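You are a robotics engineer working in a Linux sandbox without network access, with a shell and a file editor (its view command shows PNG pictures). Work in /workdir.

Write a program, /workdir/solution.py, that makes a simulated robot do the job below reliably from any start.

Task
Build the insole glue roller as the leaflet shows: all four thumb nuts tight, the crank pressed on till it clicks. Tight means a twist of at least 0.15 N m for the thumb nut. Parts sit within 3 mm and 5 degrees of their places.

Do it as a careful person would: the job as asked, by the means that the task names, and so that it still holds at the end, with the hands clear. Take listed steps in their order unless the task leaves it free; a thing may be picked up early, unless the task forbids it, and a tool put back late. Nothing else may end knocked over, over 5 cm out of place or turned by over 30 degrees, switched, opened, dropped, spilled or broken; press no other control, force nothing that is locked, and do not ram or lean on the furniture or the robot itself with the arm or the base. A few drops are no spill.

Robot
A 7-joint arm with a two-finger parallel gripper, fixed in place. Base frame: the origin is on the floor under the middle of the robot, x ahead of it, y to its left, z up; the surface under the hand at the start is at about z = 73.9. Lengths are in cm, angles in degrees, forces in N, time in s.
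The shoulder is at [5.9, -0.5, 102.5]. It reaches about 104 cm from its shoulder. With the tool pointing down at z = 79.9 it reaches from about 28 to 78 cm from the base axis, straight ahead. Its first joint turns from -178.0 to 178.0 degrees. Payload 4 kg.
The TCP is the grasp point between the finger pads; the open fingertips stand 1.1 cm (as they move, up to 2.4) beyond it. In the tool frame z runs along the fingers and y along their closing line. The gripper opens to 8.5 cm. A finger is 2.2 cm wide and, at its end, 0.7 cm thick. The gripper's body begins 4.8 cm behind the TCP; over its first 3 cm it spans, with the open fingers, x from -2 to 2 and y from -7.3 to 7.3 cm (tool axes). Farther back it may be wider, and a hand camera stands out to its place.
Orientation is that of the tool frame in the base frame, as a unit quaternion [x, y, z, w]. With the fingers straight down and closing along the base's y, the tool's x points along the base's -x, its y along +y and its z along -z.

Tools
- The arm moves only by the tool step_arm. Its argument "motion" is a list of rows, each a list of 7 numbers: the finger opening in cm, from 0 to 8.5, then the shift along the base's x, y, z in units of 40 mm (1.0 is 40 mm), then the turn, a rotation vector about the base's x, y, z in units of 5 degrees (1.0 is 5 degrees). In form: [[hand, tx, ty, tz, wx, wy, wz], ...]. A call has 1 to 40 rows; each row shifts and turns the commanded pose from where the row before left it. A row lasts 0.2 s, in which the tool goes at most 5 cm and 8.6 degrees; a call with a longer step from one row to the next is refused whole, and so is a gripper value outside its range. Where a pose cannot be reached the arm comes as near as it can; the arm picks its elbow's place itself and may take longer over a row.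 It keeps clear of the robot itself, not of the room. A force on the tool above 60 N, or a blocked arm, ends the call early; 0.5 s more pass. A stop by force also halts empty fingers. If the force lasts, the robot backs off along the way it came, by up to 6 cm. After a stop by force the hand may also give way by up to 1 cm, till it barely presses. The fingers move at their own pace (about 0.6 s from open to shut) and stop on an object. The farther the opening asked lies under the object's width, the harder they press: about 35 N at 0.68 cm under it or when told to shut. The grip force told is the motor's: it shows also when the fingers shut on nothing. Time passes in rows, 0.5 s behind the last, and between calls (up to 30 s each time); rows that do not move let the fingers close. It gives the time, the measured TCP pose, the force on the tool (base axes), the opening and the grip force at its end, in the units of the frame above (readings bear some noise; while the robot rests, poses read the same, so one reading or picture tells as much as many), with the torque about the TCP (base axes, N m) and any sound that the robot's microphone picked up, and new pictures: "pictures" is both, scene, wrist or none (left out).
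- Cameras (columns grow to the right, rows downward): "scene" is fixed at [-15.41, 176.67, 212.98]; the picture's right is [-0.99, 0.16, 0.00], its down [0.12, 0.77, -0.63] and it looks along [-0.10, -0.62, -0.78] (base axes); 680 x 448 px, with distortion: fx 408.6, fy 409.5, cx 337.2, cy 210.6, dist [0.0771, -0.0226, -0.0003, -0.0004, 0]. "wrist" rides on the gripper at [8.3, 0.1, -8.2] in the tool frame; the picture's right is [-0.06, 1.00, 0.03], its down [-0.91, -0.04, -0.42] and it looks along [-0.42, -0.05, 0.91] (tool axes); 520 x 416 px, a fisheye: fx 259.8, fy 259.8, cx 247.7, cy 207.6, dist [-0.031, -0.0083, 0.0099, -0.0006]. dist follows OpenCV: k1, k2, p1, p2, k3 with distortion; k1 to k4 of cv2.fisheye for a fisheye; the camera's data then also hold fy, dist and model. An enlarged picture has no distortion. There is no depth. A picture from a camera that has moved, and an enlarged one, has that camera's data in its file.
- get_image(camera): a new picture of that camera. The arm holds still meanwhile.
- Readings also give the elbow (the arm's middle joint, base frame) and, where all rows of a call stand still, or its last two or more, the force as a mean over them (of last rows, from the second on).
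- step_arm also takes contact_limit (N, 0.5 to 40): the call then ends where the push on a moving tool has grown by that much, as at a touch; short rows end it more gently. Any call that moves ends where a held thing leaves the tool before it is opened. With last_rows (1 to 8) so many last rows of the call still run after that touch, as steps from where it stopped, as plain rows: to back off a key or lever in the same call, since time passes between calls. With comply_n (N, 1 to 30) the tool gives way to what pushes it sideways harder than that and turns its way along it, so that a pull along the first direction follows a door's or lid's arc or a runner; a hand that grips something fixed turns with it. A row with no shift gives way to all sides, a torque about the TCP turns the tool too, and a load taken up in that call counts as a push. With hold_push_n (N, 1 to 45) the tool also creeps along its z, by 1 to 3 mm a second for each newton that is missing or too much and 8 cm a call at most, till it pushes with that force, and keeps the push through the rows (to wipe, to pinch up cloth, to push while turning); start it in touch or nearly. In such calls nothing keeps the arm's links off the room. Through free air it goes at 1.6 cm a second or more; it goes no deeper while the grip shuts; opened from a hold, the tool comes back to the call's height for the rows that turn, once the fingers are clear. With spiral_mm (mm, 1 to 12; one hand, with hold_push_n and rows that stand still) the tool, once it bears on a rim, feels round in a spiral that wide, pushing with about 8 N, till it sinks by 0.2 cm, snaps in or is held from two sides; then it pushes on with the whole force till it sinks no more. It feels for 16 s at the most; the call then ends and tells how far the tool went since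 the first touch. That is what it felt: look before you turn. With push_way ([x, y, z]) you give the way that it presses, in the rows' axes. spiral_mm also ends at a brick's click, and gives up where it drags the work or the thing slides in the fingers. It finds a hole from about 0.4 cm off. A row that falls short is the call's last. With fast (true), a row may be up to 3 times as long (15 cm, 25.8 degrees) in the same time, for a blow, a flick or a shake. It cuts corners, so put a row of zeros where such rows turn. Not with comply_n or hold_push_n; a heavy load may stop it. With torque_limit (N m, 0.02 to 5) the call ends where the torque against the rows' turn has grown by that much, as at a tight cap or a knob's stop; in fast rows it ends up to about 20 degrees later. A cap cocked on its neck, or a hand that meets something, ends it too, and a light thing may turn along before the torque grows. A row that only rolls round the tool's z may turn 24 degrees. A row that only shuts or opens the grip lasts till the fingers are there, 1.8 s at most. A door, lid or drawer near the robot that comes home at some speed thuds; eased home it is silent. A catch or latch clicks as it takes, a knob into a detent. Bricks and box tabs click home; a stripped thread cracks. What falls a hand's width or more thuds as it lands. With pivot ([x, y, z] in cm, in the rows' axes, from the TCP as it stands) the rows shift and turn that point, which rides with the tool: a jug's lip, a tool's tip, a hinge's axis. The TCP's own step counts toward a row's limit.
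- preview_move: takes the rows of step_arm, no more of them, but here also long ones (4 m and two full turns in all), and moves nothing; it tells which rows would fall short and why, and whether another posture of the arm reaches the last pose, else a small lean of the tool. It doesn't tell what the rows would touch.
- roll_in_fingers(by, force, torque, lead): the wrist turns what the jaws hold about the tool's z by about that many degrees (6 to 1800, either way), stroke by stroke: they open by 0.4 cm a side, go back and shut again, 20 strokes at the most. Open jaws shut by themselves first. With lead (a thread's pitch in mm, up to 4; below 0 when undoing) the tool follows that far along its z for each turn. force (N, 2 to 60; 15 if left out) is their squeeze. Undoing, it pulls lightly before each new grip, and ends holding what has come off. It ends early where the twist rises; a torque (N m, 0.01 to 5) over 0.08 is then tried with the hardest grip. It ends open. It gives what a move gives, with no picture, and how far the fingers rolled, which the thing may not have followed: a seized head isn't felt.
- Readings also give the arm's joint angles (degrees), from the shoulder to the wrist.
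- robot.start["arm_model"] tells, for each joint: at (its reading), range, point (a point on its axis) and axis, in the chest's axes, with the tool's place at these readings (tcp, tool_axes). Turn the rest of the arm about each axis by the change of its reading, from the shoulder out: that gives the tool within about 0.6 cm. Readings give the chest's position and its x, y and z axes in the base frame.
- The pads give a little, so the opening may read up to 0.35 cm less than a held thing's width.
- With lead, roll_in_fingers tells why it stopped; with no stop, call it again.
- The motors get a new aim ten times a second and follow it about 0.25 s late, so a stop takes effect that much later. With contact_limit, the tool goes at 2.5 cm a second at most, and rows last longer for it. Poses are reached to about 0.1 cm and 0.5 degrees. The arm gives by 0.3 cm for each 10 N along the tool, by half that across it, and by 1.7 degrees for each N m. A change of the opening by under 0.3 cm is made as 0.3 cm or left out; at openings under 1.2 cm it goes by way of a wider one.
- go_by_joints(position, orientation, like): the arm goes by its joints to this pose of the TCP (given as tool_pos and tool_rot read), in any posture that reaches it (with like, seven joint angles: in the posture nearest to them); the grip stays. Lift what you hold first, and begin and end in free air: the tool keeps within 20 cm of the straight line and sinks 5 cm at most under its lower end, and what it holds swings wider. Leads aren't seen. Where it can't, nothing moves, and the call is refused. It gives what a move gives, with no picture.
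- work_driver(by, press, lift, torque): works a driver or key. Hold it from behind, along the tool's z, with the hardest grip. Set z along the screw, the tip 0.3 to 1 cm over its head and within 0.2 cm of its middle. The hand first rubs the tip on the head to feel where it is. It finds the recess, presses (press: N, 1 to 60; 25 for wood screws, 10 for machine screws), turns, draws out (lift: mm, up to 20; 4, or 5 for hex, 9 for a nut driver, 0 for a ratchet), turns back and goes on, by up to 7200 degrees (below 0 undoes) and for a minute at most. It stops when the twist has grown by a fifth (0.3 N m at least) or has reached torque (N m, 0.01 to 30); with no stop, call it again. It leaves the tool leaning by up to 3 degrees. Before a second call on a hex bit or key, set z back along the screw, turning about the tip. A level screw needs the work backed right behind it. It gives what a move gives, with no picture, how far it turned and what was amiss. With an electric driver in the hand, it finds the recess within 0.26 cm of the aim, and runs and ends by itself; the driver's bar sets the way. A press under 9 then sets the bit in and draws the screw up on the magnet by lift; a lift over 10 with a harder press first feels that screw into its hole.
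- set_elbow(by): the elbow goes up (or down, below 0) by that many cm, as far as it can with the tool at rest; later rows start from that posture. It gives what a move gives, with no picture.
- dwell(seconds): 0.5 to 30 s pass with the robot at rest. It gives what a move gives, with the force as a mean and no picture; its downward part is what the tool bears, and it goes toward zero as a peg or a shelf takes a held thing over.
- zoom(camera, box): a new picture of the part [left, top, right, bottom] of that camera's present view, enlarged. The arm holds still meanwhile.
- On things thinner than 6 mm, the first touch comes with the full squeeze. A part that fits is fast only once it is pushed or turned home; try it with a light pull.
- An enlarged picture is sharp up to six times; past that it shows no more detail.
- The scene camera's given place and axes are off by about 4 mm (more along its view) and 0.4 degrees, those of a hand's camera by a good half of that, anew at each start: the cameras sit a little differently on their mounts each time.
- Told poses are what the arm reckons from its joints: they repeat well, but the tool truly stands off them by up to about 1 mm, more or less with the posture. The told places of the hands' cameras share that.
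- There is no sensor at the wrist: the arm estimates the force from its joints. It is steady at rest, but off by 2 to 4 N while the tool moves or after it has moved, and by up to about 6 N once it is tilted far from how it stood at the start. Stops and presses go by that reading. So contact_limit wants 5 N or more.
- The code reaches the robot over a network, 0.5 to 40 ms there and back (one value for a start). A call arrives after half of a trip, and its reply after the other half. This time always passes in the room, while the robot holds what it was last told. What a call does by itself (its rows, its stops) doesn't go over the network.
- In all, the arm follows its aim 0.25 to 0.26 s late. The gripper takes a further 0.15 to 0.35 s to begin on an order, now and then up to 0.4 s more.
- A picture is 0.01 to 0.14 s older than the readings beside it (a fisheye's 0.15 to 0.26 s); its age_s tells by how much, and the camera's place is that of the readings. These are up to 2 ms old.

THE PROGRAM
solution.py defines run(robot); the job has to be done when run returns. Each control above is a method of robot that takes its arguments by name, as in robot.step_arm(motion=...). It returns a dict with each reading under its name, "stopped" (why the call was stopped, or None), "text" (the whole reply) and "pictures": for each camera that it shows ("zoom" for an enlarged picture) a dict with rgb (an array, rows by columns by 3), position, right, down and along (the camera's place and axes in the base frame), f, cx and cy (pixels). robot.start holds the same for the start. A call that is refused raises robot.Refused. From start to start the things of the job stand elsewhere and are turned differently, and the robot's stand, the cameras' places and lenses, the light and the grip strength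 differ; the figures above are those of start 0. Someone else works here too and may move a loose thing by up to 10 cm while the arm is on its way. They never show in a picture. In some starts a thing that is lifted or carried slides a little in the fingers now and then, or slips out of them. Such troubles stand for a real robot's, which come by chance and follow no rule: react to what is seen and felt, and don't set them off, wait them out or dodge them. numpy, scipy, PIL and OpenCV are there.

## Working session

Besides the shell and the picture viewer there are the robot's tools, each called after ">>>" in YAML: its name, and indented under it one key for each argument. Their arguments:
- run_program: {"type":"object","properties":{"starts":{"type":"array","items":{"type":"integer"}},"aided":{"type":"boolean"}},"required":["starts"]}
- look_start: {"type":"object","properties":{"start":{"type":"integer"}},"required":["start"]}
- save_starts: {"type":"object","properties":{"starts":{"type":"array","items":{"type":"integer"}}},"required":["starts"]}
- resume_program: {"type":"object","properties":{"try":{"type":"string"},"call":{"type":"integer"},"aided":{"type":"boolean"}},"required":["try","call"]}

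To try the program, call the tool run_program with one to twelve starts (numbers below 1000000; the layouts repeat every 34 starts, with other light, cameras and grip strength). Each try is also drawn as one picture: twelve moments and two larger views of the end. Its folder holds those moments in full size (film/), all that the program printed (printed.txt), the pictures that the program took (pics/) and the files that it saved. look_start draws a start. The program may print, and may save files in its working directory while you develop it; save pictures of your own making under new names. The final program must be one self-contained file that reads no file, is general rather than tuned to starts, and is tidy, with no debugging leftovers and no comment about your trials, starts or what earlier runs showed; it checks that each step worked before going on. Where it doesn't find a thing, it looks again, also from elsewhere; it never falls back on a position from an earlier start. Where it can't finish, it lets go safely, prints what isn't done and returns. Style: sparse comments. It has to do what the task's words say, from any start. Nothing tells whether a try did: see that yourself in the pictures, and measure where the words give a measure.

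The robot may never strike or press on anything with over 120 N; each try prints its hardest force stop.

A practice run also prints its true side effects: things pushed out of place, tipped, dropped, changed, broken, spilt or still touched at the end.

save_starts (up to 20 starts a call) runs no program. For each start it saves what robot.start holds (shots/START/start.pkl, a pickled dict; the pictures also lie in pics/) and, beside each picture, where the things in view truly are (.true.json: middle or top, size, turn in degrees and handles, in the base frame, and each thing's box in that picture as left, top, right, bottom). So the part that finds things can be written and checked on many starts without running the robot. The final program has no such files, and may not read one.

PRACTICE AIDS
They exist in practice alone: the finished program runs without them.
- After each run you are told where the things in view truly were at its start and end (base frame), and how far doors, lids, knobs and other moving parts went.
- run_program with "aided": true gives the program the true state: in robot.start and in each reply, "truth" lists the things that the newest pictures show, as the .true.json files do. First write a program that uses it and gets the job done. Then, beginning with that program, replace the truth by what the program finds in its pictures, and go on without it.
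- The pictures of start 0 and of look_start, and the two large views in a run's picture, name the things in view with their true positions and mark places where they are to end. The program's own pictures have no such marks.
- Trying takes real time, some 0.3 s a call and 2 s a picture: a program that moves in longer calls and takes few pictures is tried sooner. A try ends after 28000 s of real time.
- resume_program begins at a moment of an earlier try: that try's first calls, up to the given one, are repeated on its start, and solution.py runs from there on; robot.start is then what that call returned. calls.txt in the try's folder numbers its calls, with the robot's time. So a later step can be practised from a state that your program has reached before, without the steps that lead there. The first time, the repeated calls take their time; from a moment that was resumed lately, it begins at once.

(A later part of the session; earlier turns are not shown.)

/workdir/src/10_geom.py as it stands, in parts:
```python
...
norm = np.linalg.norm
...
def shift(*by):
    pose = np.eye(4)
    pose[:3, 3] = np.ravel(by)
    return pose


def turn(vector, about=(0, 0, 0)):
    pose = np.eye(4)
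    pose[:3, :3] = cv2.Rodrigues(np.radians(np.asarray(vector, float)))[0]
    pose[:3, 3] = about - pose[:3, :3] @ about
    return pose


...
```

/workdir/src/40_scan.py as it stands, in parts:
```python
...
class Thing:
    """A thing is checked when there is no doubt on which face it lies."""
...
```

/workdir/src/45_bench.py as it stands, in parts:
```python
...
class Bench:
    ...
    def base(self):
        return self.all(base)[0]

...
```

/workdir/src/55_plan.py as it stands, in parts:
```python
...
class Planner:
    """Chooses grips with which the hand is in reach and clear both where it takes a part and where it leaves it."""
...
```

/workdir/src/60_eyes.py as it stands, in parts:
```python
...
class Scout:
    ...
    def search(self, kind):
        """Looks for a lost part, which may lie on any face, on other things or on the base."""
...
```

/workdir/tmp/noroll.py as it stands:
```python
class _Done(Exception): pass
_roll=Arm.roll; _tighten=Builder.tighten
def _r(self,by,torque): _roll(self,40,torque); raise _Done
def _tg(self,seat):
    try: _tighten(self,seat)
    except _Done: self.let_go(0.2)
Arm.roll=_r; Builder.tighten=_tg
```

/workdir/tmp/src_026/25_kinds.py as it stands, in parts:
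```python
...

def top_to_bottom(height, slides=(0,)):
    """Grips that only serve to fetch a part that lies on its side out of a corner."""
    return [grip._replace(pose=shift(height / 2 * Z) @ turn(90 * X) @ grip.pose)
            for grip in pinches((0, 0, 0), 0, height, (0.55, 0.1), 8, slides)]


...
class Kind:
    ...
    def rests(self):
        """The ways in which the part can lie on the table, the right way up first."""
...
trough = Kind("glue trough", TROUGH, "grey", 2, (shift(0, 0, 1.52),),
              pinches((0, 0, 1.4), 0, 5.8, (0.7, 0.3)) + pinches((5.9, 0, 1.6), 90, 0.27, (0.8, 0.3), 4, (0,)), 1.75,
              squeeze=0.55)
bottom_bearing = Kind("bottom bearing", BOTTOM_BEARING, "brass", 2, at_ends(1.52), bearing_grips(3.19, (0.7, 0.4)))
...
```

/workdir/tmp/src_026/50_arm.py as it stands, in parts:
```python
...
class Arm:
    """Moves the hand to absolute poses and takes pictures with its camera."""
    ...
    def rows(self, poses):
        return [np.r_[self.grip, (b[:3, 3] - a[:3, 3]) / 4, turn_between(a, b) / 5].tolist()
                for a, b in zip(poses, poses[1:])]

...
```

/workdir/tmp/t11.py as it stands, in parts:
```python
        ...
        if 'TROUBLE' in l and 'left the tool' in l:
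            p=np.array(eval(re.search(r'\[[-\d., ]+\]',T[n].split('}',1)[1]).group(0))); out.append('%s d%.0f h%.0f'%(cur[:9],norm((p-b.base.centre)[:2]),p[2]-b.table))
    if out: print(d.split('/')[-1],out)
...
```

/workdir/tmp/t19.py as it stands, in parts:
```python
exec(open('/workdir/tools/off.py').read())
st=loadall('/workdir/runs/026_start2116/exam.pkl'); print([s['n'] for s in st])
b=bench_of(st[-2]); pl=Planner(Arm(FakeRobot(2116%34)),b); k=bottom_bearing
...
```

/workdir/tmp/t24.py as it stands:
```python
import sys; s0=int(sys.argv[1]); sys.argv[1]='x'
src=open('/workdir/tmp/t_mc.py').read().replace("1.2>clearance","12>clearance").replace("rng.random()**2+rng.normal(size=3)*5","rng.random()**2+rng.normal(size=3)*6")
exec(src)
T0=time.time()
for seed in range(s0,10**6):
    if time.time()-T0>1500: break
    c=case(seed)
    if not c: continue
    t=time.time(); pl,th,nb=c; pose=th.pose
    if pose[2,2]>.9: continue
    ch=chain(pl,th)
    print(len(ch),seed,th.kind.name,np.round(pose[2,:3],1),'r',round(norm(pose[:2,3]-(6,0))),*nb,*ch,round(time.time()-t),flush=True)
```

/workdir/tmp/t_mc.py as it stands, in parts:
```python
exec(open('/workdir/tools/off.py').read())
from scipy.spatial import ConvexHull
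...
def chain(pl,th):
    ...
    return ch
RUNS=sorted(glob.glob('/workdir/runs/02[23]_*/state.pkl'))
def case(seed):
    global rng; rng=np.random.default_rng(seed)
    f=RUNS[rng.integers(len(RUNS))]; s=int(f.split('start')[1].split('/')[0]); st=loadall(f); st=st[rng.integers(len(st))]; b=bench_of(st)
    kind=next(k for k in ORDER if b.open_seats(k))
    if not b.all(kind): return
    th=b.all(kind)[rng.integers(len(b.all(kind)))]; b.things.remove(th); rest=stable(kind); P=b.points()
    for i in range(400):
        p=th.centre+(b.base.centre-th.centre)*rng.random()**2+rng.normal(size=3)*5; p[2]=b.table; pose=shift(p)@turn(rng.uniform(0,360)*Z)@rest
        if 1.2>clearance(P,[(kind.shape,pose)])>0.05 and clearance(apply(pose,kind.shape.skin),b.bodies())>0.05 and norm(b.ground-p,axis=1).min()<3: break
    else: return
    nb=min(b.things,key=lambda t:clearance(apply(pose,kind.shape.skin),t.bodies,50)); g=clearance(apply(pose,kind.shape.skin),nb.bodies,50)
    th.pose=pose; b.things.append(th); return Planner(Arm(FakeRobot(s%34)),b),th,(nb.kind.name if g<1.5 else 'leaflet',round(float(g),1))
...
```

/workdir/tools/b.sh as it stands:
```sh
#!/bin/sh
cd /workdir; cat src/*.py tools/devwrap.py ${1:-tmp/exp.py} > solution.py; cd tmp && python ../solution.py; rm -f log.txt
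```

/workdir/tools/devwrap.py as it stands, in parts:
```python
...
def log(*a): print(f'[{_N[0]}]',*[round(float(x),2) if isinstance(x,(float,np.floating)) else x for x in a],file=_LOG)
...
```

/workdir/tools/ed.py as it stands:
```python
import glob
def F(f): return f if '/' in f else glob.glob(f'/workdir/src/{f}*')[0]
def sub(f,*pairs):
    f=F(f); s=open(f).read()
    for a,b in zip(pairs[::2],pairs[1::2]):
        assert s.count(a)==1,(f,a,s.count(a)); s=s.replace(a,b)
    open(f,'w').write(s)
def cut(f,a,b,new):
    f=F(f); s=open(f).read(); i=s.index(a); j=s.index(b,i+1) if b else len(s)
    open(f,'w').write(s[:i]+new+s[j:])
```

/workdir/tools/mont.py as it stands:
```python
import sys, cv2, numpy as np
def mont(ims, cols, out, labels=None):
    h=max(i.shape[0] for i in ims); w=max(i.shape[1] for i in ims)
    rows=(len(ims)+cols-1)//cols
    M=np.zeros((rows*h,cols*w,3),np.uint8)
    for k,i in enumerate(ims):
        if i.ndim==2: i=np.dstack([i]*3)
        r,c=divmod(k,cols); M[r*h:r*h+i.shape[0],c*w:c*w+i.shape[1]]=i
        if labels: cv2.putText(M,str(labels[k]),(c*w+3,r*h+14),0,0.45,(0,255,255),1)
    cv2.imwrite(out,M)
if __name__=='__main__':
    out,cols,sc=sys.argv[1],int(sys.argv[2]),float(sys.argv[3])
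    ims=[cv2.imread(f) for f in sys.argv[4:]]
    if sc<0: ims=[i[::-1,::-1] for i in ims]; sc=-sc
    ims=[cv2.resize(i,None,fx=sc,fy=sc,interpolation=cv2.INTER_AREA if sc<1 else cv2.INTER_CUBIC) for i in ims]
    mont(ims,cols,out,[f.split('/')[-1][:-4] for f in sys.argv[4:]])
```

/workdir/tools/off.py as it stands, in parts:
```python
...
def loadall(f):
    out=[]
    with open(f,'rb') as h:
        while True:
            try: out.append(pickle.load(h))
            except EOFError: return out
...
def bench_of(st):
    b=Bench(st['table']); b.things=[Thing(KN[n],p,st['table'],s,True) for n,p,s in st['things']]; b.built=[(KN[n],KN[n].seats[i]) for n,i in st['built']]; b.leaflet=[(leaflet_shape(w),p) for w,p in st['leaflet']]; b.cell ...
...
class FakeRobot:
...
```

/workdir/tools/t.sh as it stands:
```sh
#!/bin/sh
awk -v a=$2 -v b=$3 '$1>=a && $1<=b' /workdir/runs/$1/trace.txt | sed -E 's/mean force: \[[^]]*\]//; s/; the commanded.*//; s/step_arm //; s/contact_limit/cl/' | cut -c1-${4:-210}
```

```bash
cd /workdir && pkill -f t24.py; PYTHONPATH=tools python - <<'E'
from ed import *
sub('25','def top_to_bottom(height, slides=(0,)):','def top_to_bottom(height, slides=(0,), y=0.0):','shift(height / 2 * Z) @ turn(90 * X)','shift(0, y, height / 2) @ turn(90 * X)',
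'''0.27, (0.8, 0.3), 4, (0,)), 1.75,
              squeeze=0.55)''','''0.27, (0.8, 0.3), 4, (0,))
              + top_to_bottom(2.16, y=2.3), 1.75, squeeze=0.55)''')
E
cat > tmp/t25.py <<'E'
import sys; seeds=[int(x) for x in sys.argv[1:]]; sys.argv[1]='x'
exec(open('/workdir/tmp/t_mc.py').read().replace("1.2>clearance","12>clearance").replace("rng.random()**2+rng.normal(size=3)*5","rng.random()**2+rng.normal(size=3)*6"))
for s in seeds:
    if s>100: pl,th,nb=case(s)
    else:
        b=bench_of(loadall('/workdir/runs/026_start2116/exam.pkl')[-2]); pl=Planner(Arm(FakeRobot(8)),b); k=bottom_bearing; b.things=[t for t in b.things if t.kind is not k]
        th=Thing(k,shift(39,-51,b.table)@turn(45*s*Z)@k.rests[1],b.table,1,True); b.things.append(th)
    print(s,*chain(pl,th),flush=True)
E
(python tmp/t25.py 10024 10084 10208 20034 20088 20185 > tmp/o0.txt 2>&1 &  python tmp/t25.py 0 1 2 3 4 5 6 7 > tmp/o1.txt 2>&1; wait); cat tmp/o0.txt tmp/o1.txt; grep -h "feed plate" tmp/m0.txt tmp/m1.txt | cut -c1-120 | head -8
```

```text
10024 r45/45w2.16 r60/30w5.8 D8/8w5.8
10084 r45/45w2.16 r30/60w5.8 D0/0w5.8
10208 r45/45w2.16 r30/60w5.8 D0/0w5.8
20034 r45/45w2.16 r45/45w5.8 D0/0w5.8
20088 r45/45w2.16 r60/30w5.8 D0/0w5.8
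20185 r45/45w2.16 r30/60w5.8 D0/0w5.8
0 r30/60w7.58 D0/0w1.78
1 r30/60w7.58 D0/0w1.78
2 r0/0w7.58 D60/30w7.58
3 D60/30w7.58
4 D60/30w7.58
5 D45/45w7.58
6 r0/0w7.58 r30/60w7.58 D0/0w1.78
7 r0/0w7.58 r30/60w7.58 D0/0w1.78
2 10005 feed plate [ 0.  -0.9  0.4] r 38 leaflet 3.3 r62/4w0.18 D0/0w5.28 0
2 10028 feed plate [-0.  -0.9  0.4] r 31 leaflet 7.0 r36/30w0.18 D0/0w5.28 0
3 10033 bottom bearing [ 1. -0. -0.] r 37 feed plate 1.3 aside0/0w5.28 r45/45w7.58 D0/0w1.78 13
2 10055 feed plate [-0.  -0.9  0.4] r 33 leaflet 7.2 r21/45w0.18 D0/0w5.28 0
2 10063 feed plate [-0.  -0.9  0.4] r 52 bearing cover 0.9 r62/4w0.18 D0/0w5.28 0
2 10079 feed plate [ 0.  -0.9  0.4] r 31 leaflet 1.8 r62/4w0.18 D0/0w5.28 2
2 10080 feed plate [-0.  -0.9  0.4] r 47 buffer sleeve 0.9 r62/4w0.18 D0/0w5.28 0
2 10087 feed plate [-0.  -0.9  0.4] r 43 leaflet 2.1 r21/45w0.18 D0/0w5.28 1
```

```bash
cd /workdir && cp tmp/noroll.py tmp/exp.py && sh tools/b.sh && cat > tools/final.sh <<'E'
#!/bin/sh
cd /workdir; cat src/*.py | grep -v -E '^\s*log\(' > solution.py; python solution.py; awk 'length>120{print FILENAME": "FNR" too long"}' solution.py; grep -n -E '\blog\(|d6\(' solution.py | grep -v 'np.log'
E
```

```text
(no output)
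```

>>> run_program:
  starts: [2343,2116,1247,2415,2450,2485,2520,2556,2591,2628,2663,2698]
  aided: true

```text
start 2343: the program ran to its end; ended at 1073 s after 494 calls; force stops 0; side effects: none; picture: runs/027_start2343/film.png
truly, at the start (base frame, cm): glue roller base middle [54.5, 6.4, 82.7], turned 23.0 degrees; glue trough middle [35.8, 14.0, 76.0], turned 155.0 degrees; bottom bearing middle [43.9, -18.8, 76.5], turned -26.0 degrees; bottom bearing middle [61.2, -26.1, 76.5], turned -68.0 degrees; ribbed roller middle [47.7, 30.9, 77.9], turned -176.0 degrees; feed plate middle [31.7, -4.5, 77.9], turned -93.0 degrees; middle bearing middle [42.1, -44.7, 77.1], turned -80.0 degrees; middle bearing middle [51.8, -11.5, 77.1], turned -134.0 degrees; rubber roller middle [55.4, 32.5, 77.9], turned 4.0 degrees; bearing cover middle [34.0, -29.9, 75.7], turned 140.0 degrees; bearing cover middle [67.2, -30.7, 75.7], turned 113.0 degrees; buffer sleeve middle [63.7, -41.6, 75.9], turned -103.0 degrees; buffer sleeve middle [69.4, -8.5, 75.9], turned 63.0 degrees; buffer sleeve middle [36.8, -2.0, 75.9], turned -23.0 degrees; buffer sleeve middle [38.7, -21.6, 75.9], turned 122.0 degrees; top bridge middle [33.8, 34.1, 75.4], turned 115.0 degrees
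truly, at the end (base frame, cm): glue roller base middle [54.5, 6.4, 82.7], turned 23.0 degrees; glue trough middle [54.0, 7.8, 77.6], turned -157.0 degrees; bottom bearing middle [46.8, 4.7, 78.1], turned 23.0 degrees; bottom bearing middle [61.1, 10.8, 78.1], turned -157.0 degrees; ribbed roller middle [54.9, 8.1, 79.6], turned -67.0 degrees; feed plate middle [55.9, 3.0, 79.5], turned 23.0 degrees; middle bearing middle [46.7, 4.7, 81.9], turned -157.0 degrees; middle bearing middle [61.1, 10.8, 81.9], turned -157.0 degrees; rubber roller middle [53.9, 7.7, 84.1], turned -67.0 degrees; bearing cover middle [46.7, 4.7, 84.9], turned -157.0 degrees; bearing cover middle [61.1, 10.8, 84.9], turned -157.0 degrees; buffer sleeve middle [62.2, 8.3, 86.7], turned -67.0 degrees; buffer sleeve middle [60.1, 13.3, 86.7], turned 86.0 degrees; buffer sleeve middle [45.6, 7.2, 86.7], turned -11.0 degrees; buffer sleeve middle [47.8, 2.2, 86.7], turned 159.0 degrees; top bridge middle [54.0, 7.7, 88.2], turned 23.0 degrees
The glue roller is built: all four thumb nuts are tight and the crank has clicked on.

start 2116: the program ran to its end; ended at 1711 s after 764 calls; force stops 0; side effects: none; picture: runs/027_start2116/film.png
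truly, at the start (base frame, cm): glue roller base middle [41.4, -30.1, 81.4], turned -116.0 degrees; glue trough middle [36.0, -10.8, 74.7], turned 138.0 degrees; bottom bearing middle [28.6, -46.1, 75.2], turned -24.0 degrees; bottom bearing middle [26.1, -70.2, 75.2], turned 117.0 degrees; ribbed roller middle [53.4, -7.9, 76.6], turned 148.0 degrees; feed plate middle [11.9, -46.2, 76.6], turned -112.0 degrees; middle bearing middle [29.1, -18.4, 75.8], turned -51.0 degrees; middle bearing middle [45.8, -64.8, 75.8], turned -45.0 degrees; rubber roller middle [60.5, -11.2, 76.6], turned -32.0 degrees; buffer sleeve middle [25.9, -30.6, 74.6], turned 151.0 degrees; buffer sleeve middle [47.2, -40.3, 74.6], turned 107.0 degrees; buffer sleeve middle [49.4, -44.2, 74.6], turned -14.0 degrees; top bridge middle [43.2, 3.8, 74.1], turned 80.0 degrees; thumb nut middle [30.1, -39.5, 74.3], turned -21.0 degrees; thumb nut middle [23.8, -42.6, 74.3], turned -165.0 degrees; thumb nut middle [54.1, -26.5, 74.3], turned 1.0 degrees
truly, at the end (base frame, cm): glue roller base middle [41.4, -30.1, 81.4], turned -116.0 degrees; bottom bearing middle [39.3, -37.7, 76.8], turned 64.0 degrees; bottom bearing middle [46.1, -23.7, 76.8], turned -116.0 degrees; ribbed roller middle [42.3, -31.6, 78.3], turned 154.0 degrees; feed plate middle [38.1, -28.5, 78.2], turned -116.0 degrees; middle bearing middle [39.3, -37.7, 80.6], turned -116.0 degrees; middle bearing middle [46.1, -23.6, 80.6], turned -116.0 degrees; rubber roller middle [42.8, -30.7, 82.8], turned 154.0 degrees; bearing cover middle [46.1, -23.7, 83.6], turned -116.0 degrees; bearing cover middle [39.3, -37.7, 83.6], turned 64.0 degrees; buffer sleeve middle [41.7, -38.9, 85.4], turned 155.0 degrees; buffer sleeve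 middle [43.7, -22.5, 85.4], turned 113.0 degrees; buffer sleeve middle [36.9, -36.5, 85.4], turned 57.0 degrees; buffer sleeve middle [48.6, -24.8, 85.4], turned 20.0 degrees; top bridge middle [42.7, -30.7, 86.9], turned -116.0 degrees; thumb nut middle [36.9, -36.5, 89.0], turned 16.0 degrees
The glue roller is built: all four thumb nuts are tight and the crank has clicked on.

start 1247: the program ran to its end; ended at 3815 s after 1501 calls; force stops 0; side effects: gr shelf on the floor; picture: runs/027_start1247/film.png
truly, at the start (base frame, cm): glue roller base middle [37.7, 54.5, 80.9], turned -20.0 degrees; glue trough middle [16.3, 50.2, 74.1], turned -160.0 degrees; bottom bearing middle [24.6, 45.7, 74.6], turned -26.0 degrees; bottom bearing middle [74.2, 45.2, 74.6], turned 115.0 degrees; ribbed roller middle [18.1, 69.1, 76.0], turned -130.0 degrees; feed plate middle [30.6, 37.3, 76.1], turned -31.0 degrees; middle bearing middle [69.2, 37.4, 75.3], turned 26.0 degrees; middle bearing middle [64.0, 10.3, 75.3], turned -75.0 degrees; rubber roller middle [22.3, 75.8, 76.0], turned 50.0 degrees; bearing cover middle [56.2, 48.9, 73.8], turned -111.0 degrees; bearing cover middle [54.4, 34.5, 73.8], turned 140.0 degrees; buffer sleeve middle [72.8, 18.4, 74.0], turned -125.0 degrees; buffer sleeve middle [47.1, 38.7, 74.0], turned 30.0 degrees; buffer sleeve middle [53.5, 18.4, 74.0], turned 122.0 degrees; buffer sleeve middle [64.1, 33.1, 74.0], turned -149.0 degrees; top bridge middle [0.4, 62.8, 73.5], turned -44.0 degrees
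truly, at the end (base frame, cm): glue roller base middle [37.8, 54.5, 80.9], turned -20.0 degrees; glue trough middle [38.2, 55.9, 75.7], turned -20.0 degrees; bottom bearing middle [30.9, 58.6, 76.2], turned -20.0 degrees; bottom bearing middle [45.6, 53.2, 76.2], turned -19.0 degrees; ribbed roller middle [39.2, 55.5, 77.8], turned 70.0 degrees; feed plate middle [34.9, 29.3, 1.7], turned 104.0 degrees; middle bearing middle [69.2, 37.4, 75.3], turned 26.0 degrees; middle bearing middle [64.0, 10.3, 75.3], turned -75.0 degrees; rubber roller middle [22.3, 75.8, 76.0], turned 50.0 degrees; bearing cover middle [56.2, 48.9, 73.8], turned -111.0 degrees; bearing cover middle [54.4, 34.5, 73.8], turned 140.0 degrees; top bridge middle [0.4, 62.8, 73.5], turned -44.0 degrees; thumb nut middle [49.4, 46.1, 73.8], turned 0.0 degrees; thumb nut middle [54.3, 55.0, 73.8], turned -11.0 degrees; hand crank middle [65.8, 23.4, 77.6], turned -40.0 degrees; leaflet middle [59.3, 68.1, 86.5], turned -38.0 degrees
Stopped, because the feed plate cannot be got at. Not built in: 1 x feed plate, 2 x middle bearing, 1 x rubber roller, 2 x bearing cover, 4 x buffer sleeve, 1 x top bridge, 4 x thumb nut, 1 x crank.

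start 2415: the program ran to its end; ended at 1383 s after 622 calls; force stops 0; side effects: none; picture: runs/027_start2415/film.png
truly, at the start (base frame, cm): glue roller base middle [56.8, 35.5, 80.9], turned -142.0 degrees; glue trough middle [37.7, 31.8, 74.2], turned -60.0 degrees; bottom bearing middle [29.0, 32.9, 74.7], turned 34.0 degrees; bottom bearing middle [55.0, 4.7, 74.7], turned -40.0 degrees; ribbed roller middle [42.3, 51.5, 76.1], turned -148.0 degrees; feed plate middle [46.2, 15.3, 76.1], turned -30.0 degrees; middle bearing middle [67.4, -13.6, 75.3], turned -162.0 degrees; middle bearing middle [67.8, 14.6, 75.3], turned -108.0 degrees; rubber roller middle [48.4, 56.6, 76.1], turned 32.0 degrees; bearing cover middle [83.3, -0.4, 73.9], turned -102.0 degrees; bearing cover middle [60.5, 24.6, 73.9], turned -45.0 degrees; buffer sleeve middle [73.3, 33.0, 74.1], turned 161.0 degrees; buffer sleeve middle [74.2, -1.6, 74.1], turned -139.0 degrees; buffer sleeve middle [76.1, 29.7, 74.1], turned -117.0 degrees; buffer sleeve middle [55.0, 17.9, 74.1], turned -165.0 degrees; top bridge middle [25.6, 56.2, 73.6], turned -85.0 degrees
truly, at the end (base frame, cm): glue roller base middle [56.9, 35.5, 80.9], turned -142.0 degrees; glue trough middle [57.7, 34.4, 75.8], turned -142.0 degrees; bottom bearing middle [51.6, 29.5, 76.3], turned 38.0 degrees; bottom bearing middle [63.9, 39.2, 76.3], turned 38.0 degrees; ribbed roller middle [57.0, 33.7, 77.8], turned 128.0 degrees; feed plate middle [54.6, 38.4, 77.7], turned -142.0 degrees; middle bearing middle [63.9, 39.2, 80.1], turned -142.0 degrees; middle bearing middle [51.6, 29.5, 80.1], turned 38.0 degrees; rubber roller middle [57.8, 34.3, 82.3], turned -52.0 degrees;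 bearing cover middle [63.9, 39.2, 83.1], turned -142.0 degrees; bearing cover middle [51.6, 29.5, 83.1], turned 38.0 degrees; buffer sleeve middle [65.6, 37.0, 84.9], turned -159.0 degrees; buffer sleeve middle [62.3, 41.3, 84.9], turned 4.0 degrees; top bridge middle [57.7, 34.3, 86.4], turned -142.0 degrees; thumb nut middle [49.9, 31.6, 88.5], turned -39.0 degrees; thumb nut middle [53.3, 27.4, 88.5], turned -32.0 degrees
The glue roller is built: all four thumb nuts are tight and the crank has clicked on.

start 2450: the program ran to its end; ended at 1115 s after 514 calls; force stops 0; side effects: none; picture: runs/027_start2450/film.png
truly, at the start (base frame, cm): glue roller base middle [27.2, 53.0, 81.1], turned -50.0 degrees; glue trough middle [9.8, 43.8, 74.3], turned -46.0 degrees; bottom bearing middle [49.7, 23.6, 74.8], turned 174.0 degrees; bottom bearing middle [46.4, 45.0, 74.8], turned 153.0 degrees; ribbed roller middle [7.4, 65.4, 76.2], turned -126.0 degrees; feed plate middle [36.1, 64.6, 76.3], turned 136.0 degrees; middle bearing middle [68.0, 24.5, 75.5], turned 174.0 degrees; middle bearing middle [41.3, 34.8, 75.5], turned -24.0 degrees; rubber roller middle [11.1, 72.4, 76.2], turned 54.0 degrees; bearing cover middle [61.1, 39.9, 74.0], turned -22.0 degrees; bearing cover middle [22.1, 31.7, 74.0], turned -126.0 degrees; buffer sleeve middle [56.4, 42.5, 74.2], turned -113.0 degrees; buffer sleeve middle [44.7, 30.5, 74.2], turned -168.0 degrees; buffer sleeve middle [58.6, 48.7, 74.2], turned 136.0 degrees; buffer sleeve middle [42.2, 28.3, 74.2], turned 88.0 degrees; top bridge middle [-8.2, 61.8, 73.7], turned -50.0 degrees
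truly, at the end (base frame, cm): glue roller base middle [27.2, 53.0, 81.1], turned -50.0 degrees; bottom bearing middle [23.3, 60.0, 76.4], turned 130.0 degrees; bottom bearing middle [33.4, 48.1, 76.4], turned 130.0 degrees; ribbed roller middle [29.0, 53.3, 78.0], turned -140.0 degrees; feed plate middle [24.4, 50.6, 77.9], turned -49.0 degrees; middle bearing middle [23.2, 60.0, 80.3], turned 130.0 degrees; middle bearing middle [33.4, 48.0, 80.3], turned -50.0 degrees; rubber roller middle [28.4, 54.0, 82.4], turned 40.0 degrees; bearing cover middle [23.2, 60.0, 83.3], turned 130.0 degrees; bearing cover middle [33.4, 48.0, 83.3], turned -50.0 degrees; buffer sleeve middle [21.2, 58.2, 85.1], turned -103.0 degrees; buffer sleeve middle [31.3, 46.3, 85.1], turned -169.0 degrees; buffer sleeve middle [25.2, 61.7, 85.1], turned 153.0 degrees; buffer sleeve middle [35.4, 49.8, 85.1], turned 101.0 degrees; top bridge middle [28.3, 54.0, 86.6], turned -50.0 degrees; thumb nut middle [31.3, 46.3, 88.6], turned 67.0 degrees
The glue roller is built: all four thumb nuts are tight and the crank has clicked on.

start 2485: the program ran to its end; ended at 956 s after 447 calls; force stops 0; side effects: none; picture: runs/027_start2485/film.png
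truly, at the start (base frame, cm): glue roller base middle [40.2, 37.8, 82.5], turned -40.0 degrees; glue trough middle [25.0, 32.2, 75.8], turned 112.0 degrees; bottom bearing middle [42.3, 54.2, 76.3], turned 139.0 degrees; bottom bearing middle [57.2, 30.2, 76.3], turned 66.0 degrees; ribbed roller middle [21.7, 54.5, 77.7], turned -135.0 degrees; feed plate middle [37.1, 19.5, 77.7], turned -127.0 degrees; middle bearing middle [65.3, 18.2, 76.9], turned 43.0 degrees; middle bearing middle [54.4, 43.4, 76.9], turned 156.0 degrees; rubber roller middle [26.5, 60.8, 77.7], turned 45.0 degrees; bearing cover middle [53.1, 2.4, 75.5], turned -104.0 degrees; bearing cover middle [60.9, 39.5, 75.5], turned 35.0 degrees; buffer sleeve middle [39.3, 8.7, 75.7], turned -55.0 degrees; buffer sleeve middle [49.6, 51.2, 75.7], turned -67.0 degrees; buffer sleeve middle [55.0, 16.0, 75.7], turned 24.0 degrees; buffer sleeve middle [78.5, 18.4, 75.7], turned -110.0 degrees; top bridge middle [11.3, 49.3, 75.2], turned -52.0 degrees
truly, at the end (base frame, cm): glue roller base middle [40.2, 37.8, 82.5], turned -40.0 degrees; bottom bearing middle [35.1, 43.8, 77.9], turned 140.0 degrees; bottom bearing middle [47.1, 33.9, 77.9], turned 140.0 degrees; ribbed roller middle [41.9, 38.3, 79.4], turned -129.0 degrees; feed plate middle [37.9, 35.0, 79.3], turned -40.0 degrees; middle bearing middle [35.1, 43.9, 81.7], turned 140.0 degrees; middle bearing middle [47.1, 33.9, 81.7], turned 140.0 degrees; rubber roller middle [41.2, 38.9, 83.9], turned 50.0 degrees; bearing cover middle [35.1, 43.9, 84.7], turned -40.0 degrees; bearing cover middle [47.1, 33.9, 84.7], turned 140.0 degrees; buffer sleeve middle [48.9, 36.0, 86.5], turned -17.0 degrees; buffer sleeve middle [33.4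, 41.7, 86.5], turned -76.0 degrees; buffer sleeve middle [45.5, 31.8, 86.5], turned 43.0 degrees; buffer sleeve middle [36.9, 45.9, 86.5], turned -74.0 degrees; top bridge middle [41.1, 38.8, 88.0], turned -40.0 degrees; thumb nut middle [36.9, 45.9, 90.1], turned -114.0 degrees
The glue roller is built: all four thumb nuts are tight and the crank has clicked on.

start 2520: the program ran to its end; ended at 1221 s after 566 calls; force stops 0; side effects: none; picture: runs/027_start2520/film.png
truly, at the start (base frame, cm): glue roller base middle [52.9, -30.3, 81.7], turned -55.0 degrees; glue trough middle [48.0, -1.3, 75.0], turned -115.0 degrees; bottom bearing middle [37.2, -28.6, 75.5], turned -36.0 degrees; bottom bearing middle [58.2, -9.4, 75.5], turned 128.0 degrees; ribbed roller middle [70.4, 2.2, 76.9], turned 150.0 degrees; feed plate middle [38.6, -16.8, 76.9], turned -124.0 degrees; middle bearing middle [23.6, -49.5, 76.1], turned 150.0 degrees; middle bearing middle [28.8, -37.5, 76.1], turned -179.0 degrees; rubber roller middle [77.6, -0.9, 76.9], turned -30.0 degrees; bearing cover middle [29.3, -26.1, 74.7], turned 156.0 degrees; bearing cover middle [49.5, -64.4, 74.7], turned -89.0 degrees; buffer sleeve middle [37.8, -37.8, 74.9], turned -24.0 degrees; buffer sleeve middle [66.3, -63.1, 74.9], turned 141.0 degrees; buffer sleeve middle [43.3, -40.1, 74.9], turned 78.0 degrees; top bridge middle [60.6, 13.6, 74.4], turned -168.0 degrees; thumb nut middle [39.1, -45.6, 74.6], turned 162.0 degrees
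truly, at the end (base frame, cm): glue roller base middle [52.9, -30.3, 81.7], turned -55.0 degrees; glue trough middle [54.1, -29.5, 76.6], turned 125.0 degrees; bottom bearing middle [58.5, -35.9, 77.1], turned -56.0 degrees; bottom bearing middle [49.6, -23.1, 77.1], turned 125.0 degrees; ribbed roller middle [54.6, -30.3, 78.6], turned -146.0 degrees; feed plate middle [49.9, -32.4, 78.5], turned -56.0 degrees; middle bearing middle [49.7, -23.0, 80.9], turned -56.0 degrees; middle bearing middle [58.5, -36.0, 80.9], turned -56.0 degrees; rubber roller middle [54.1, -29.5, 83.1], turned -146.0 degrees; bearing cover middle [49.6, -23.1, 83.9], turned 124.0 degrees; bearing cover middle [58.5, -36.0, 83.9], turned 125.0 degrees; buffer sleeve middle [51.9, -21.5, 85.7], turned 10.0 degrees; buffer sleeve middle [60.7, -34.4, 85.7], turned 156.0 degrees; buffer sleeve middle [56.2, -37.5, 85.7], turned -18.0 degrees; buffer sleeve middle [47.4, -24.6, 85.7], turned 37.0 degrees; top bridge middle [54.1, -29.5, 87.2], turned 125.0 degrees
The glue roller is built: all four thumb nuts are tight and the crank has clicked on.

start 2556: the program ran to its end; ended at 1513 s after 671 calls; force stops 0; side effects: none; picture: runs/027_start2556/film.png
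truly, at the start (base frame, cm): glue roller base middle [48.9, 28.5, 80.9], turned -61.0 degrees; glue trough middle [27.4, 28.1, 74.2], turned -43.0 degrees; bottom bearing middle [69.0, 5.5, 74.7], turned -50.0 degrees; bottom bearing middle [62.5, 31.0, 74.7], turned 146.0 degrees; ribbed roller middle [35.1, 49.1, 76.1], turned -149.0 degrees; feed plate middle [38.9, 7.8, 76.1], turned -75.0 degrees; middle bearing middle [45.5, 0.5, 75.3], turned 143.0 degrees; middle bearing middle [82.2, 9.3, 75.3], turned -81.0 degrees; rubber roller middle [41.3, 54.0, 76.1], turned 31.0 degrees; bearing cover middle [52.7, 8.8, 73.9], turned 33.0 degrees; bearing cover middle [46.1, -8.3, 73.9], turned 15.0 degrees; buffer sleeve middle [41.2, 16.5, 74.1], turned 158.0 degrees; buffer sleeve middle [52.8, -4.6, 74.1], turned 23.0 degrees; buffer sleeve middle [69.8, 19.9, 74.1], turned -162.0 degrees; buffer sleeve middle [67.0, 12.3, 74.1], turned -172.0 degrees; top bridge middle [17.2, 49.9, 73.6], turned -47.0 degrees
truly, at the end (base frame, cm): glue roller base middle [48.9, 28.5, 80.9], turned -61.0 degrees; bottom bearing middle [46.4, 36.0, 76.3], turned -61.0 degrees; bottom bearing middle [54.0, 22.4, 76.3], turned 119.0 degrees; ribbed roller middle [50.7, 28.3, 77.8], turned -151.0 degrees; feed plate middle [45.7, 26.7, 77.7], turned -61.0 degrees; middle bearing middle [46.4, 36.0, 80.1], turned 119.0 degrees; middle bearing middle [54.0, 22.3, 80.1], turned 119.0 degrees; rubber roller middle [50.3, 29.1, 82.3], turned -151.0 degrees; bearing cover middle [54.0, 22.3, 83.1], turned -61.0 degrees; bearing cover middle [46.4, 36.0, 83.1], turned -61.0 degrees; buffer sleeve middle [48.8, 37.3, 84.9], turned -174.0 degrees; buffer sleeve middle [44.1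, 34.7, 84.9], turned 97.0 degrees; buffer sleeve middle [56.3, 23.6, 84.9], turned -129.0 degrees; buffer sleeve middle [51.6, 21.0, 84.9], turned -128.0 degrees; top bridge middle [50.2, 29.2, 86.4], turned 119.0 degrees; thumb nut middle [56.3, 23.7, 88.5], turned -34.0 degrees
The glue roller is built: all four thumb nuts are tight and the crank has clicked on.

start 2591: the program ran to its end; ended at 1082 s after 514 calls; force stops 0; side effects: none; picture: runs/027_start2591/film.png
truly, at the start (base frame, cm): glue roller base middle [44.7, 7.9, 82.6], turned -77.0 degrees; glue trough middle [30.5, 14.8, 75.8], turned -87.0 degrees; bottom bearing middle [27.9, -23.8, 76.3], turned 1.0 degrees; bottom bearing middle [37.7, -12.8, 76.3], turned 3.0 degrees; ribbed roller middle [46.7, 34.3, 77.7], turned 179.0 degrees; feed plate middle [29.4, 0.2, 77.8], turned 39.0 degrees; middle bearing middle [40.5, -19.4, 77.0], turned -81.0 degrees; middle bearing middle [57.1, -9.4, 77.0], turned 19.0 degrees; rubber roller middle [54.5, 35.2, 77.7], turned -1.0 degrees; bearing cover middle [36.1, -38.0, 75.5], turned -14.0 degrees; bearing cover middle [48.0, -25.8, 75.5], turned 7.0 degrees; buffer sleeve middle [49.8, -10.3, 75.7], turned -19.0 degrees; buffer sleeve middle [34.4, -30.5, 75.7], turned 139.0 degrees; buffer sleeve middle [75.1, -15.9, 75.7], turned -33.0 degrees; buffer sleeve middle [48.6, -7.1, 75.7], turned 118.0 degrees; top bridge middle [33.3, 36.4, 75.2], turned 127.0 degrees
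truly, at the end (base frame, cm): glue roller base middle [44.7, 7.9, 82.6], turned -77.0 degrees; bottom bearing middle [44.4, 15.8, 77.9], turned 103.0 degrees; bottom bearing middle [47.9, 0.6, 77.9], turned 103.0 degrees; feed plate middle [41.1, 7.0, 79.4], turned -77.0 degrees; middle bearing middle [48.0, 0.6, 81.8], turned -77.0 degrees; middle bearing middle [44.3, 15.9, 81.8], turned 103.0 degrees; rubber roller middle [46.2, 8.3, 83.9], turned -167.0 degrees; bearing cover middle [44.3, 15.8, 84.8], turned 103.0 degrees; bearing cover middle [48.0, 0.6, 84.8], turned -77.0 degrees; buffer sleeve middle [50.6, 1.2, 86.6], turned 53.0 degrees; buffer sleeve middle [46.9, 16.4, 86.6], turned 178.0 degrees; buffer sleeve middle [45.3, 0.0, 86.6], turned -6.0 degrees; buffer sleeve middle [41.7, 15.2, 86.6], turned 171.0 degrees; top bridge middle [46.2, 8.3, 88.1], turned -77.0 degrees; thumb nut middle [41.7, 15.2, 90.1], turned 63.0 degrees; thumb nut middle [46.9, 16.4, 90.1], turned -79.0 degrees
The glue roller is built: all four thumb nuts are tight and the crank has clicked on.

start 2628: the program ran to its end; ended at 1174 s after 559 calls; force stops 0; side effects: none; picture: runs/027_start2628/film.png
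truly, at the start (base frame, cm): glue roller base middle [49.1, 48.9, 81.2], turned -36.0 degrees; glue trough middle [26.9, 41.3, 74.5], turned -20.0 degrees; bottom bearing middle [78.3, 8.0, 75.0], turned 30.0 degrees; bottom bearing middle [64.7, 28.2, 75.0], turned 121.0 degrees; ribbed roller middle [26.9, 60.3, 76.4], turned -142.0 degrees; feed plate middle [39.0, 20.4, 76.4], turned -58.0 degrees; middle bearing middle [39.3, 39.6, 75.6], turned 62.0 degrees; middle bearing middle [52.6, 0.9, 75.6], turned -130.0 degrees; rubber roller middle [32.4, 66.0, 76.4], turned 38.0 degrees; bearing cover middle [54.0, 10.9, 74.2], turned 131.0 degrees; bearing cover middle [61.3, -1.9, 74.2], turned -123.0 degrees; buffer sleeve middle [41.7, 29.6, 74.4], turned -60.0 degrees; buffer sleeve middle [82.5, 36.4, 74.4], turned -79.0 degrees; buffer sleeve middle [50.9, 27.9, 74.4], turned 89.0 degrees; buffer sleeve middle [77.1, 24.5, 74.4], turned 174.0 degrees; top bridge middle [8.7, 61.6, 73.9], turned -154.0 degrees
truly, at the end (base frame, cm): glue roller base middle [49.1, 48.9, 81.2], turned -36.0 degrees; bottom bearing middle [56.3, 45.5, 76.6], turned -36.0 degrees; bottom bearing middle [43.6, 54.6, 76.6], turned 144.0 degrees; feed plate middle [47.0, 45.9, 78.0], turned -36.0 degrees; middle bearing middle [56.3, 45.5, 80.4], turned 144.0 degrees; middle bearing middle [43.7, 54.7, 80.4], turned -36.0 degrees; rubber roller middle [50.0, 50.1, 82.6], turned -126.0 degrees; bearing cover middle [56.3, 45.5, 83.4], turned 144.0 degrees; bearing cover middle [43.7, 54.7, 83.4], turned -35.0 degrees; buffer sleeve middle [54.8, 43.3, 85.2], turned -58.0 degrees; buffer sleeve middle [57.9, 47.7, 85.2], turned -59.0 degrees; buffer sleeve middle [42.1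, 52.5, 85.2], turned 116.0 degrees; buffer sleeve middle [45.3, 56.8, 85.2], turned -148.0 degrees; top bridge middle [50.0, 50.1, 86.7], turned 144.0 degrees; thumb nut middle [54.7, 43.3, 88.8], turned -9.0 degrees; thumb nut middle [45.3, 56.9, 88.8], turned -10.0 degrees
The glue roller is built: all four thumb nuts are tight and the crank has clicked on.

start 2663: the program ran to its end; ended at 1034 s after 468 calls; force stops 0; side effects: none; picture: runs/027_start2663/film.png
truly, at the start (base frame, cm): glue roller base middle [56.4, 14.3, 82.3], turned -43.0 degrees; glue trough middle [39.2, 27.2, 75.6], turned -70.0 degrees; bottom bearing middle [52.3, -18.4, 76.1], turned -154.0 degrees; bottom bearing middle [35.7, -27.3, 76.1], turned 44.0 degrees; ribbed roller middle [49.3, 39.2, 77.5], turned -178.0 degrees; feed plate middle [36.3, -3.4, 77.5], turned -76.0 degrees; middle bearing middle [36.1, 13.0, 76.7], turned 148.0 degrees; middle bearing middle [70.0, -19.2, 76.7], turned 55.0 degrees; rubber roller middle [57.0, 40.5, 77.5], turned 2.0 degrees; bearing cover middle [34.5, -19.2, 75.3], turned 137.0 degrees; bearing cover middle [57.9, -15.0, 75.3], turned 154.0 degrees; buffer sleeve middle [75.9, -15.7, 75.5], turned -82.0 degrees; buffer sleeve middle [59.0, -22.4, 75.5], turned -66.0 degrees; buffer sleeve middle [54.3, -2.3, 75.5], turned -15.0 degrees; buffer sleeve middle [51.4, -8.6, 75.5], turned 114.0 degrees; top bridge middle [34.4, 51.5, 75.0], turned -73.0 degrees
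truly, at the end (base frame, cm): glue roller base middle [56.4, 14.3, 82.3], turned -43.0 degrees; glue trough middle [57.5, 15.3, 77.2], turned 137.0 degrees; bottom bearing middle [63.1, 10.0, 77.7], turned -43.0 degrees; bottom bearing middle [51.7, 20.7, 77.7], turned 137.0 degrees; feed plate middle [53.8, 11.6, 79.1], turned -43.0 degrees; middle bearing middle [63.1, 10.0, 81.5], turned 137.0 degrees; middle bearing middle [51.7, 20.7, 81.5], turned 136.0 degrees; rubber roller middle [57.4, 15.3, 83.7], turned -133.0 degrees; bearing cover middle [63.1, 10.0, 84.5], turned 137.0 degrees; bearing cover middle [51.7, 20.7, 84.5], turned 136.0 degrees; buffer sleeve middle [64.9, 12.0, 86.3], turned -81.0 degrees; buffer sleeve middle [53.6, 22.7, 86.3], turned -5.0 degrees; buffer sleeve middle [49.8, 18.7, 86.3], turned 16.0 degrees; buffer sleeve middle [61.2, 8.0, 86.3], turned 121.0 degrees; top bridge middle [57.4, 15.4, 87.8], turned 137.0 degrees; thumb nut middle [64.9, 12.0, 89.9], turned 152.0 degrees
The glue roller is built: all four thumb nuts are tight and the crank has clicked on.

start 2698: the program ran to its end; ended at 1081 s after 494 calls; force stops 0; side effects: none; picture: runs/027_start2698/film.png
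truly, at the start (base frame, cm): glue roller base middle [43.5, 34.1, 82.5], turned -65.0 degrees; glue trough middle [23.9, 37.2, 75.7], turned 35.0 degrees; bottom bearing middle [48.7, 12.7, 76.2], turned 26.0 degrees; bottom bearing middle [37.4, 4.5, 76.2], turned 14.0 degrees; ribbed roller middle [29.7, 54.3, 77.6], turned -149.0 degrees; feed plate middle [29.4, 25.4, 77.7], turned 129.0 degrees; middle bearing middle [62.6, 17.5, 76.9], turned -160.0 degrees; middle bearing middle [53.1, 39.4, 76.9], turned -175.0 degrees; rubber roller middle [35.9, 59.2, 77.6], turned 31.0 degrees; bearing cover middle [53.9, 13.0, 75.4], turned 36.0 degrees; bearing cover middle [70.4, 17.9, 75.4], turned -133.0 degrees; buffer sleeve middle [74.0, 2.8, 75.6], turned 67.0 degrees; buffer sleeve middle [27.4, 18.6, 75.6], turned -109.0 degrees; buffer sleeve middle [59.9, 31.8, 75.6], turned -118.0 degrees; buffer sleeve middle [64.2, 1.5, 75.6], turned 118.0 degrees; top bridge middle [17.2, 49.4, 75.1], turned -145.0 degrees
truly, at the end (base frame, cm): glue roller base middle [43.5, 34.1, 82.5], turned -65.0 degrees; bottom bearing middle [41.5, 41.7, 77.8], turned -65.0 degrees; bottom bearing middle [48.1, 27.6, 77.8], turned -65.0 degrees; ribbed roller middle [45.2, 33.8, 79.4], turned -155.0 degrees; feed plate middle [40.1, 32.4, 79.3], turned -65.0 degrees; middle bearing middle [48.1, 27.6, 81.7], turned -65.0 degrees; middle bearing middle [41.5, 41.7, 81.7], turned 115.0 degrees; rubber roller middle [44.8, 34.6, 83.8], turned -155.0 degrees; bearing cover middle [48.1, 27.6, 84.7], turned 115.0 degrees; bearing cover middle [41.5, 41.7, 84.7], turned -65.0 degrees; buffer sleeve middle [50.5, 28.7, 86.5], turned 107.0 degrees; buffer sleeve middle [43.9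, 42.9, 86.5], turned -87.0 degrees; buffer sleeve middle [39.0, 40.5, 86.5], turned -87.0 degrees; buffer sleeve middle [45.7, 26.4, 86.5], turned 130.0 degrees; top bridge middle [44.8, 34.7, 88.0], turned 115.0 degrees; thumb nut middle [39.0, 40.6, 90.0], turned 53.0 degrees
The glue roller is built: all four thumb nuts are tight and the crank has clicked on.
```

```bash
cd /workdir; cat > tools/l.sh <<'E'
#!/bin/sh
awk -F'[][]' -v a=$2 -v b=$3 '$2>=a && $2<=b' /workdir/runs/$1/log.txt | grep -v -E 'identify.*\] \[\] ' | sed 's/  */ /g; s/array//' | cut -c1-150
E
cat > tools/tr.sh <<'E'
#!/bin/bash
for r in /workdir/runs/$1_*; do echo -n "${r#*start}: "; grep -E "TROUBLE [^if]|SHOVE" $r/log.txt | sed -E 's/TROUBLE //; s/stopped in row [0-9]+: //; s/; the comm.*//; s/the held thing left the tool/slip/' | tr '\n' ';'; echo; done
E
bash tools/tr.sh 027 | cut -c1-330; grep -n -m1 "feed plate [dR]" runs/027_start1247/log.txt; n=$(grep -m1 "feed plate [dR]" runs/027_start1247/log.txt | sed -E 's/^\[([0-9]+).*/\1/'); sh tools/l.sh 027_start1247 $n $((n+90)) | head -20; sh tools/t.sh 027_start1247 $((n+5)) $((n+14)) 200
```

```text
1247: [53] slip;[174] slip;[217] slip;[598] SHOVE [43.87 80.8  76.12];[598] the feed plate cannot be got at;[1055] SHOVE [43.9  80.81 76.12];[1055] the feed plate cannot be got at;[1497] SHOVE [43.94 80.9  76.12];[1497] the feed plate cannot be got at;
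2116: [84] slip;[111] the bottom bearing is not in the fingers;[159] slip;[188] slip;[233] slip;[318] slip;[405] SHOVE [ 45.7  -64.8   75.85];[602] slip;
2343: [195] the bearing cover is not in the fingers;[314] slip;
2415: [90] the hand met something on its way to the bottom bearing;[248] slip;[370] slip;[417] slip;[471] slip;
2450: [339] slip;
2485: 
2520: [213] slip;[263] the bearing cover is not in the fingers;[370] the buffer sleeve is not in the fingers;
2556: [66] the glue trough does not sit on its seat;[216] slip;[522] slip;
2591: [420] slip;
2628: [301] the buffer sleeve does not go onto its seat;
2663: [251] the buffer sleeve is not in the fingers;
2698: [223] slip;
53:[164] feed plate direct cost 0.0 0.31 1.75 w 5.28 tilt 0.0 0.0 drop 0.3
[164] seen [-0.04 0.03 -0.01 0.09] [0.84 0.79]
[164] SNAP 391.1
[164] feed plate direct cost 0.0 0.31 1.75 w 5.28 tilt 0.0 0.0 drop 0.3
[173] inhand [ 0.08 0.04 -0.07] [ 0.29 -0.57 -0.45] [0.76 0.73] 5.33 31.2
[174] TROUBLE stopped in row 30: the held thing left the tool; the commanded pose is now the measured one
[193] examined feed plate [19.9 31.22 74.78] 4 [21.51 35.11 93.03] 58.04 0.25
[207] examined feed plate [39.62 50.27 81.49] 4 [37.38 50.73 79.16] 37.58 0.76
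[207] feed plate RELAY cost 10.4 10.86 2.29 w 0.18 tilt 22.43 60.0 drop 0
[216] inhand [-0.02 -0. -0.01] [ 0.26 -0. -0.08] [0.81 0.75] 0.18 33.6
[217] TROUBLE stopped in row 29: the held thing left the tool; the commanded pose is now the measured one
[220] inhand [ 1.08 -0.04 -1.21] [-0.36 25.92 -0.09] [0.15 0.21] 0.0 32.2
[241] examined feed plate [33. 35. 76.12] 4 [40.22 47.32 96.3 ] 55.23 0.0
[241] feed plate direct cost 0.0 0.14 1.75 w 5.28 tilt 0.0 0.0 drop 0.3
169 5 {} 398.6 [30.8, 37.49, 83.03] [-1.2, -1.7, 0.4] [0.22, -0.18, 0.02] 6.51 0.1 [36.0, 38.7, -31.0, 102.5, 26.6, 46.2, 68.9] 
170 16 {'cl': 8} 402.3 [30.83, 37.52, 79.82] [-1.6, -1.3, 0.9] [0.14, -0.24, 0.08] 6.51 0.1 [37.5, 41.9, -28.8, 103.9, 29.0, 41.7, 67.0] 
171 4 {} 404.2 [30.82, 37.54, 79.83] [-1.6, -1.2, 0.9] [0.13, -0.26, 0.07] 5.33 31.5 [37.4, 41.8, -28.8, 103.9, 29.0, 41.6, 67.0] 
172 4 {} 405.5 [30.82, 37.54, 79.83] [-1.3, -1.1, 0.9] [0.14, -0.28, 0.08] 5.33 31.2 [37.5, 41.8, -28.8, 104.0, 29.0, 41.6, 67.0] 
174 32 {} 412.0 [36.51, 51.02, 97.23] [-1.8, 0.5, 2.6] [-0.09, -0.34, 0.13] 4.44 0.1 [63.9, 42.6, 11.0, 57.4, -7.6, 80.7, -74.7] stopped in row 30: the held thing left the tool
175 5 {} 413.9 [36.52, 51.01, 97.25] [-1.9, 0.5, 2.6] [-0.12, -0.35, 0.13] 6.03 0.1 [63.8, 42.6, 11.0, 57.4, -7.6, 80.7, -74.7] 
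176 5 {} 415.4 [36.48, 50.99, 98.69] [-1.3, 0.3, -0.3] [-0.09, -0.2, -0.02] 6.03 0.2 [63.8, 42.1, 11.0, 55.5, -7.5, 83.0, -74.9] 
177 1 {} 416.1 [36.48, 51.0, 98.66] [-1.3, 0.3, -0.3] [-0.09, -0.2, -0.01] 6.03 0.0 [63.8, 42.2, 11.0, 55.5, -7.5, 83.0, -74.9] 
178 20 {} 421.0 [34.5, 46.99, 104.93] [-0.6, 0.5, 0.2] [-0.08, -0.09, 0.12] 8.51 0.1 [53.0, 20.9, -7.8, 83.1, 3.3, 58.0, -1.9] 
```

```bash
cd /workdir && sh tools/t.sh 027_start1247 213 230 215 | sed -E 's/\[[^]]*\] \[[^]]*\] ([0-9.]+ [0-9.]+) \[[^]]*\]/\1/'; cat > tmp/t26.py <<'E'
exec(open('/workdir/tools/off.py').read())
import re
S=Counter(); rows=[]
for d in sorted(glob.glob('/workdir/runs/02[2-9]_*')):
    if not glob.glob(d+'/state.pkl'): continue
    b=bench_of(loadall(d+'/state.pkl')[0]); T={int(l.split()[0]):l for l in open(d+'/trace.txt')}; cur=None; got=False
    for l in open(d+'/log.txt'):
        n=int(l[1:l.index(']')])
        if ' direct ' in l or ' RELAY ' in l: cur=(l.split('] ')[1].split(' direct')[0].split(' RELAY')[0],float(l.split(' w ')[1].split()[0])); got=False
        if 'inhand' in l and not got: got=True; S[cur,0]+=1; n0=n; F=float(l.split()[-1]); S['F',F>28,0]+=1
        if 'TROUBLE' in l and 'left the tool' in l:
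            S[cur,1]+=1; S['F',F>28,1]+=1
            p=np.array(eval(re.search(r'\[[-\d., ]+\]',T[n].split('}',1)[1]).group(0))); rows.append((int(re.search(r'row (\d+)',l).group(1)),int(T[n].split()[2]),n-n0,round(norm((p-b.base.centre)[:2]))))
print({k[0][0][:9]+str(k[0][1]):f"{S[k[0],1]}/{S[k]}" for k in sorted(k for k in S if len(k)==2 and not k[1]) if S[k]>8}); print({k:S[k] for k in S if len(k)==3})
R=np.array(rows); print(len(R),'first call',(R[:,2]==1).sum()); print('row',np.sort(R[R[:,2]==1,0])); print('dist',np.sort(R[:,3]))
E
python tmp/t26.py
```

```text
213 29 {'cl': 8} 511.7 [32.22, 54.11, 83.74] 1.41 0.0 
214 4 {} 513.4 [32.24, 54.09, 83.73] 0.18 34.2 
215 4 {} 514.7 [32.24, 54.09, 83.73] 0.18 33.6 
217 38 {} 521.0 [31.97, 31.94, 89.68] 0.0 31.2 stopped in row 29: the held thing left the tool
218 40 {} 529.6 [34.69, 40.95, 87.7] 0.0 31.7 heard: thud, thud
219 6 {} 531.3 [34.61, 40.94, 83.69] 0.0 32.2 
221 4 {} 532.8 [34.7, 40.9, 82.7] 0.0 32.1 
222 13 {'cl': 6} 535.9 [34.69, 40.9, 80.39] 0.0 32.3 
223 5 {} 537.6 [34.69, 40.9, 80.39] 1.18 0.1 
224 5 {} 539.1 [34.67, 40.9, 81.89] 1.18 0.0 
225 8 {} 541.2 [34.61, 40.89, 92.77] 1.18 0.0 
226 5 {} 543.1 [34.61, 40.89, 92.75] 2.0 0.1 
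227 5 {} 544.6 [34.62, 40.94, 94.21] 2.0 0.0 
228 1 {} 545.3 [34.62, 40.93, 94.19] 2.0 0.1 
229 preview_move 26 {} None None None None None None None every row is in reach
230 26 {} 551.8 [31.68, 27.26, 96.75] 8.51 0.0 
{'bearing c1.78': '1/41', 'bearing c7.58': '3/117', 'bottom be1.78': '14/142', 'bottom be7.58': '6/66', 'buffer sl1.8': '7/281', 'crank2.2': '0/97', 'crank5.5': '0/19', 'feed plat0.18': '3/21', 'feed plat5.28': '7/85', 'glue trou5.8': '4/133', 'middle be1.78': '0/126', 'middle be7.58': '1/27', 'ribbed ro4.38': '0/74', 'rubber ro4.38': '0/72', 'thumb nut2.4': '16/279', 'top bridg2.4': '8/73'}
{('F', False, 0): 891, ('F', False, 1): 31, ('F', True, 0): 772, ('F', True, 1): 39}
70 first call 67
row [ 5  5  5  5  5  5  5  5  5  6  6  6  6  6  6  6  6  6  6  6  6  6  6  6  6  6  7  7  7  7  7  7  7  8  8  8  8  8  8  9  9 10 10 11 11 11 11 11 12 12 13 13 14 15 16 16 17 17 20 22 23 23 26 29 30 35
 40]
dist [ 1  2  4  4  9 10 11 12 14 15 15 15 16 16 16 16 17 17 18 19 19 19 19 19 20 20 21 21 22 22 22 22 23 23 23 23 23 23 24 25 25 26 26 27 27 28 28 28 29 30 31 31 32 32 32 32 32 33 33 33 36 41 43 43 45 47
 47 52 52 55]
```

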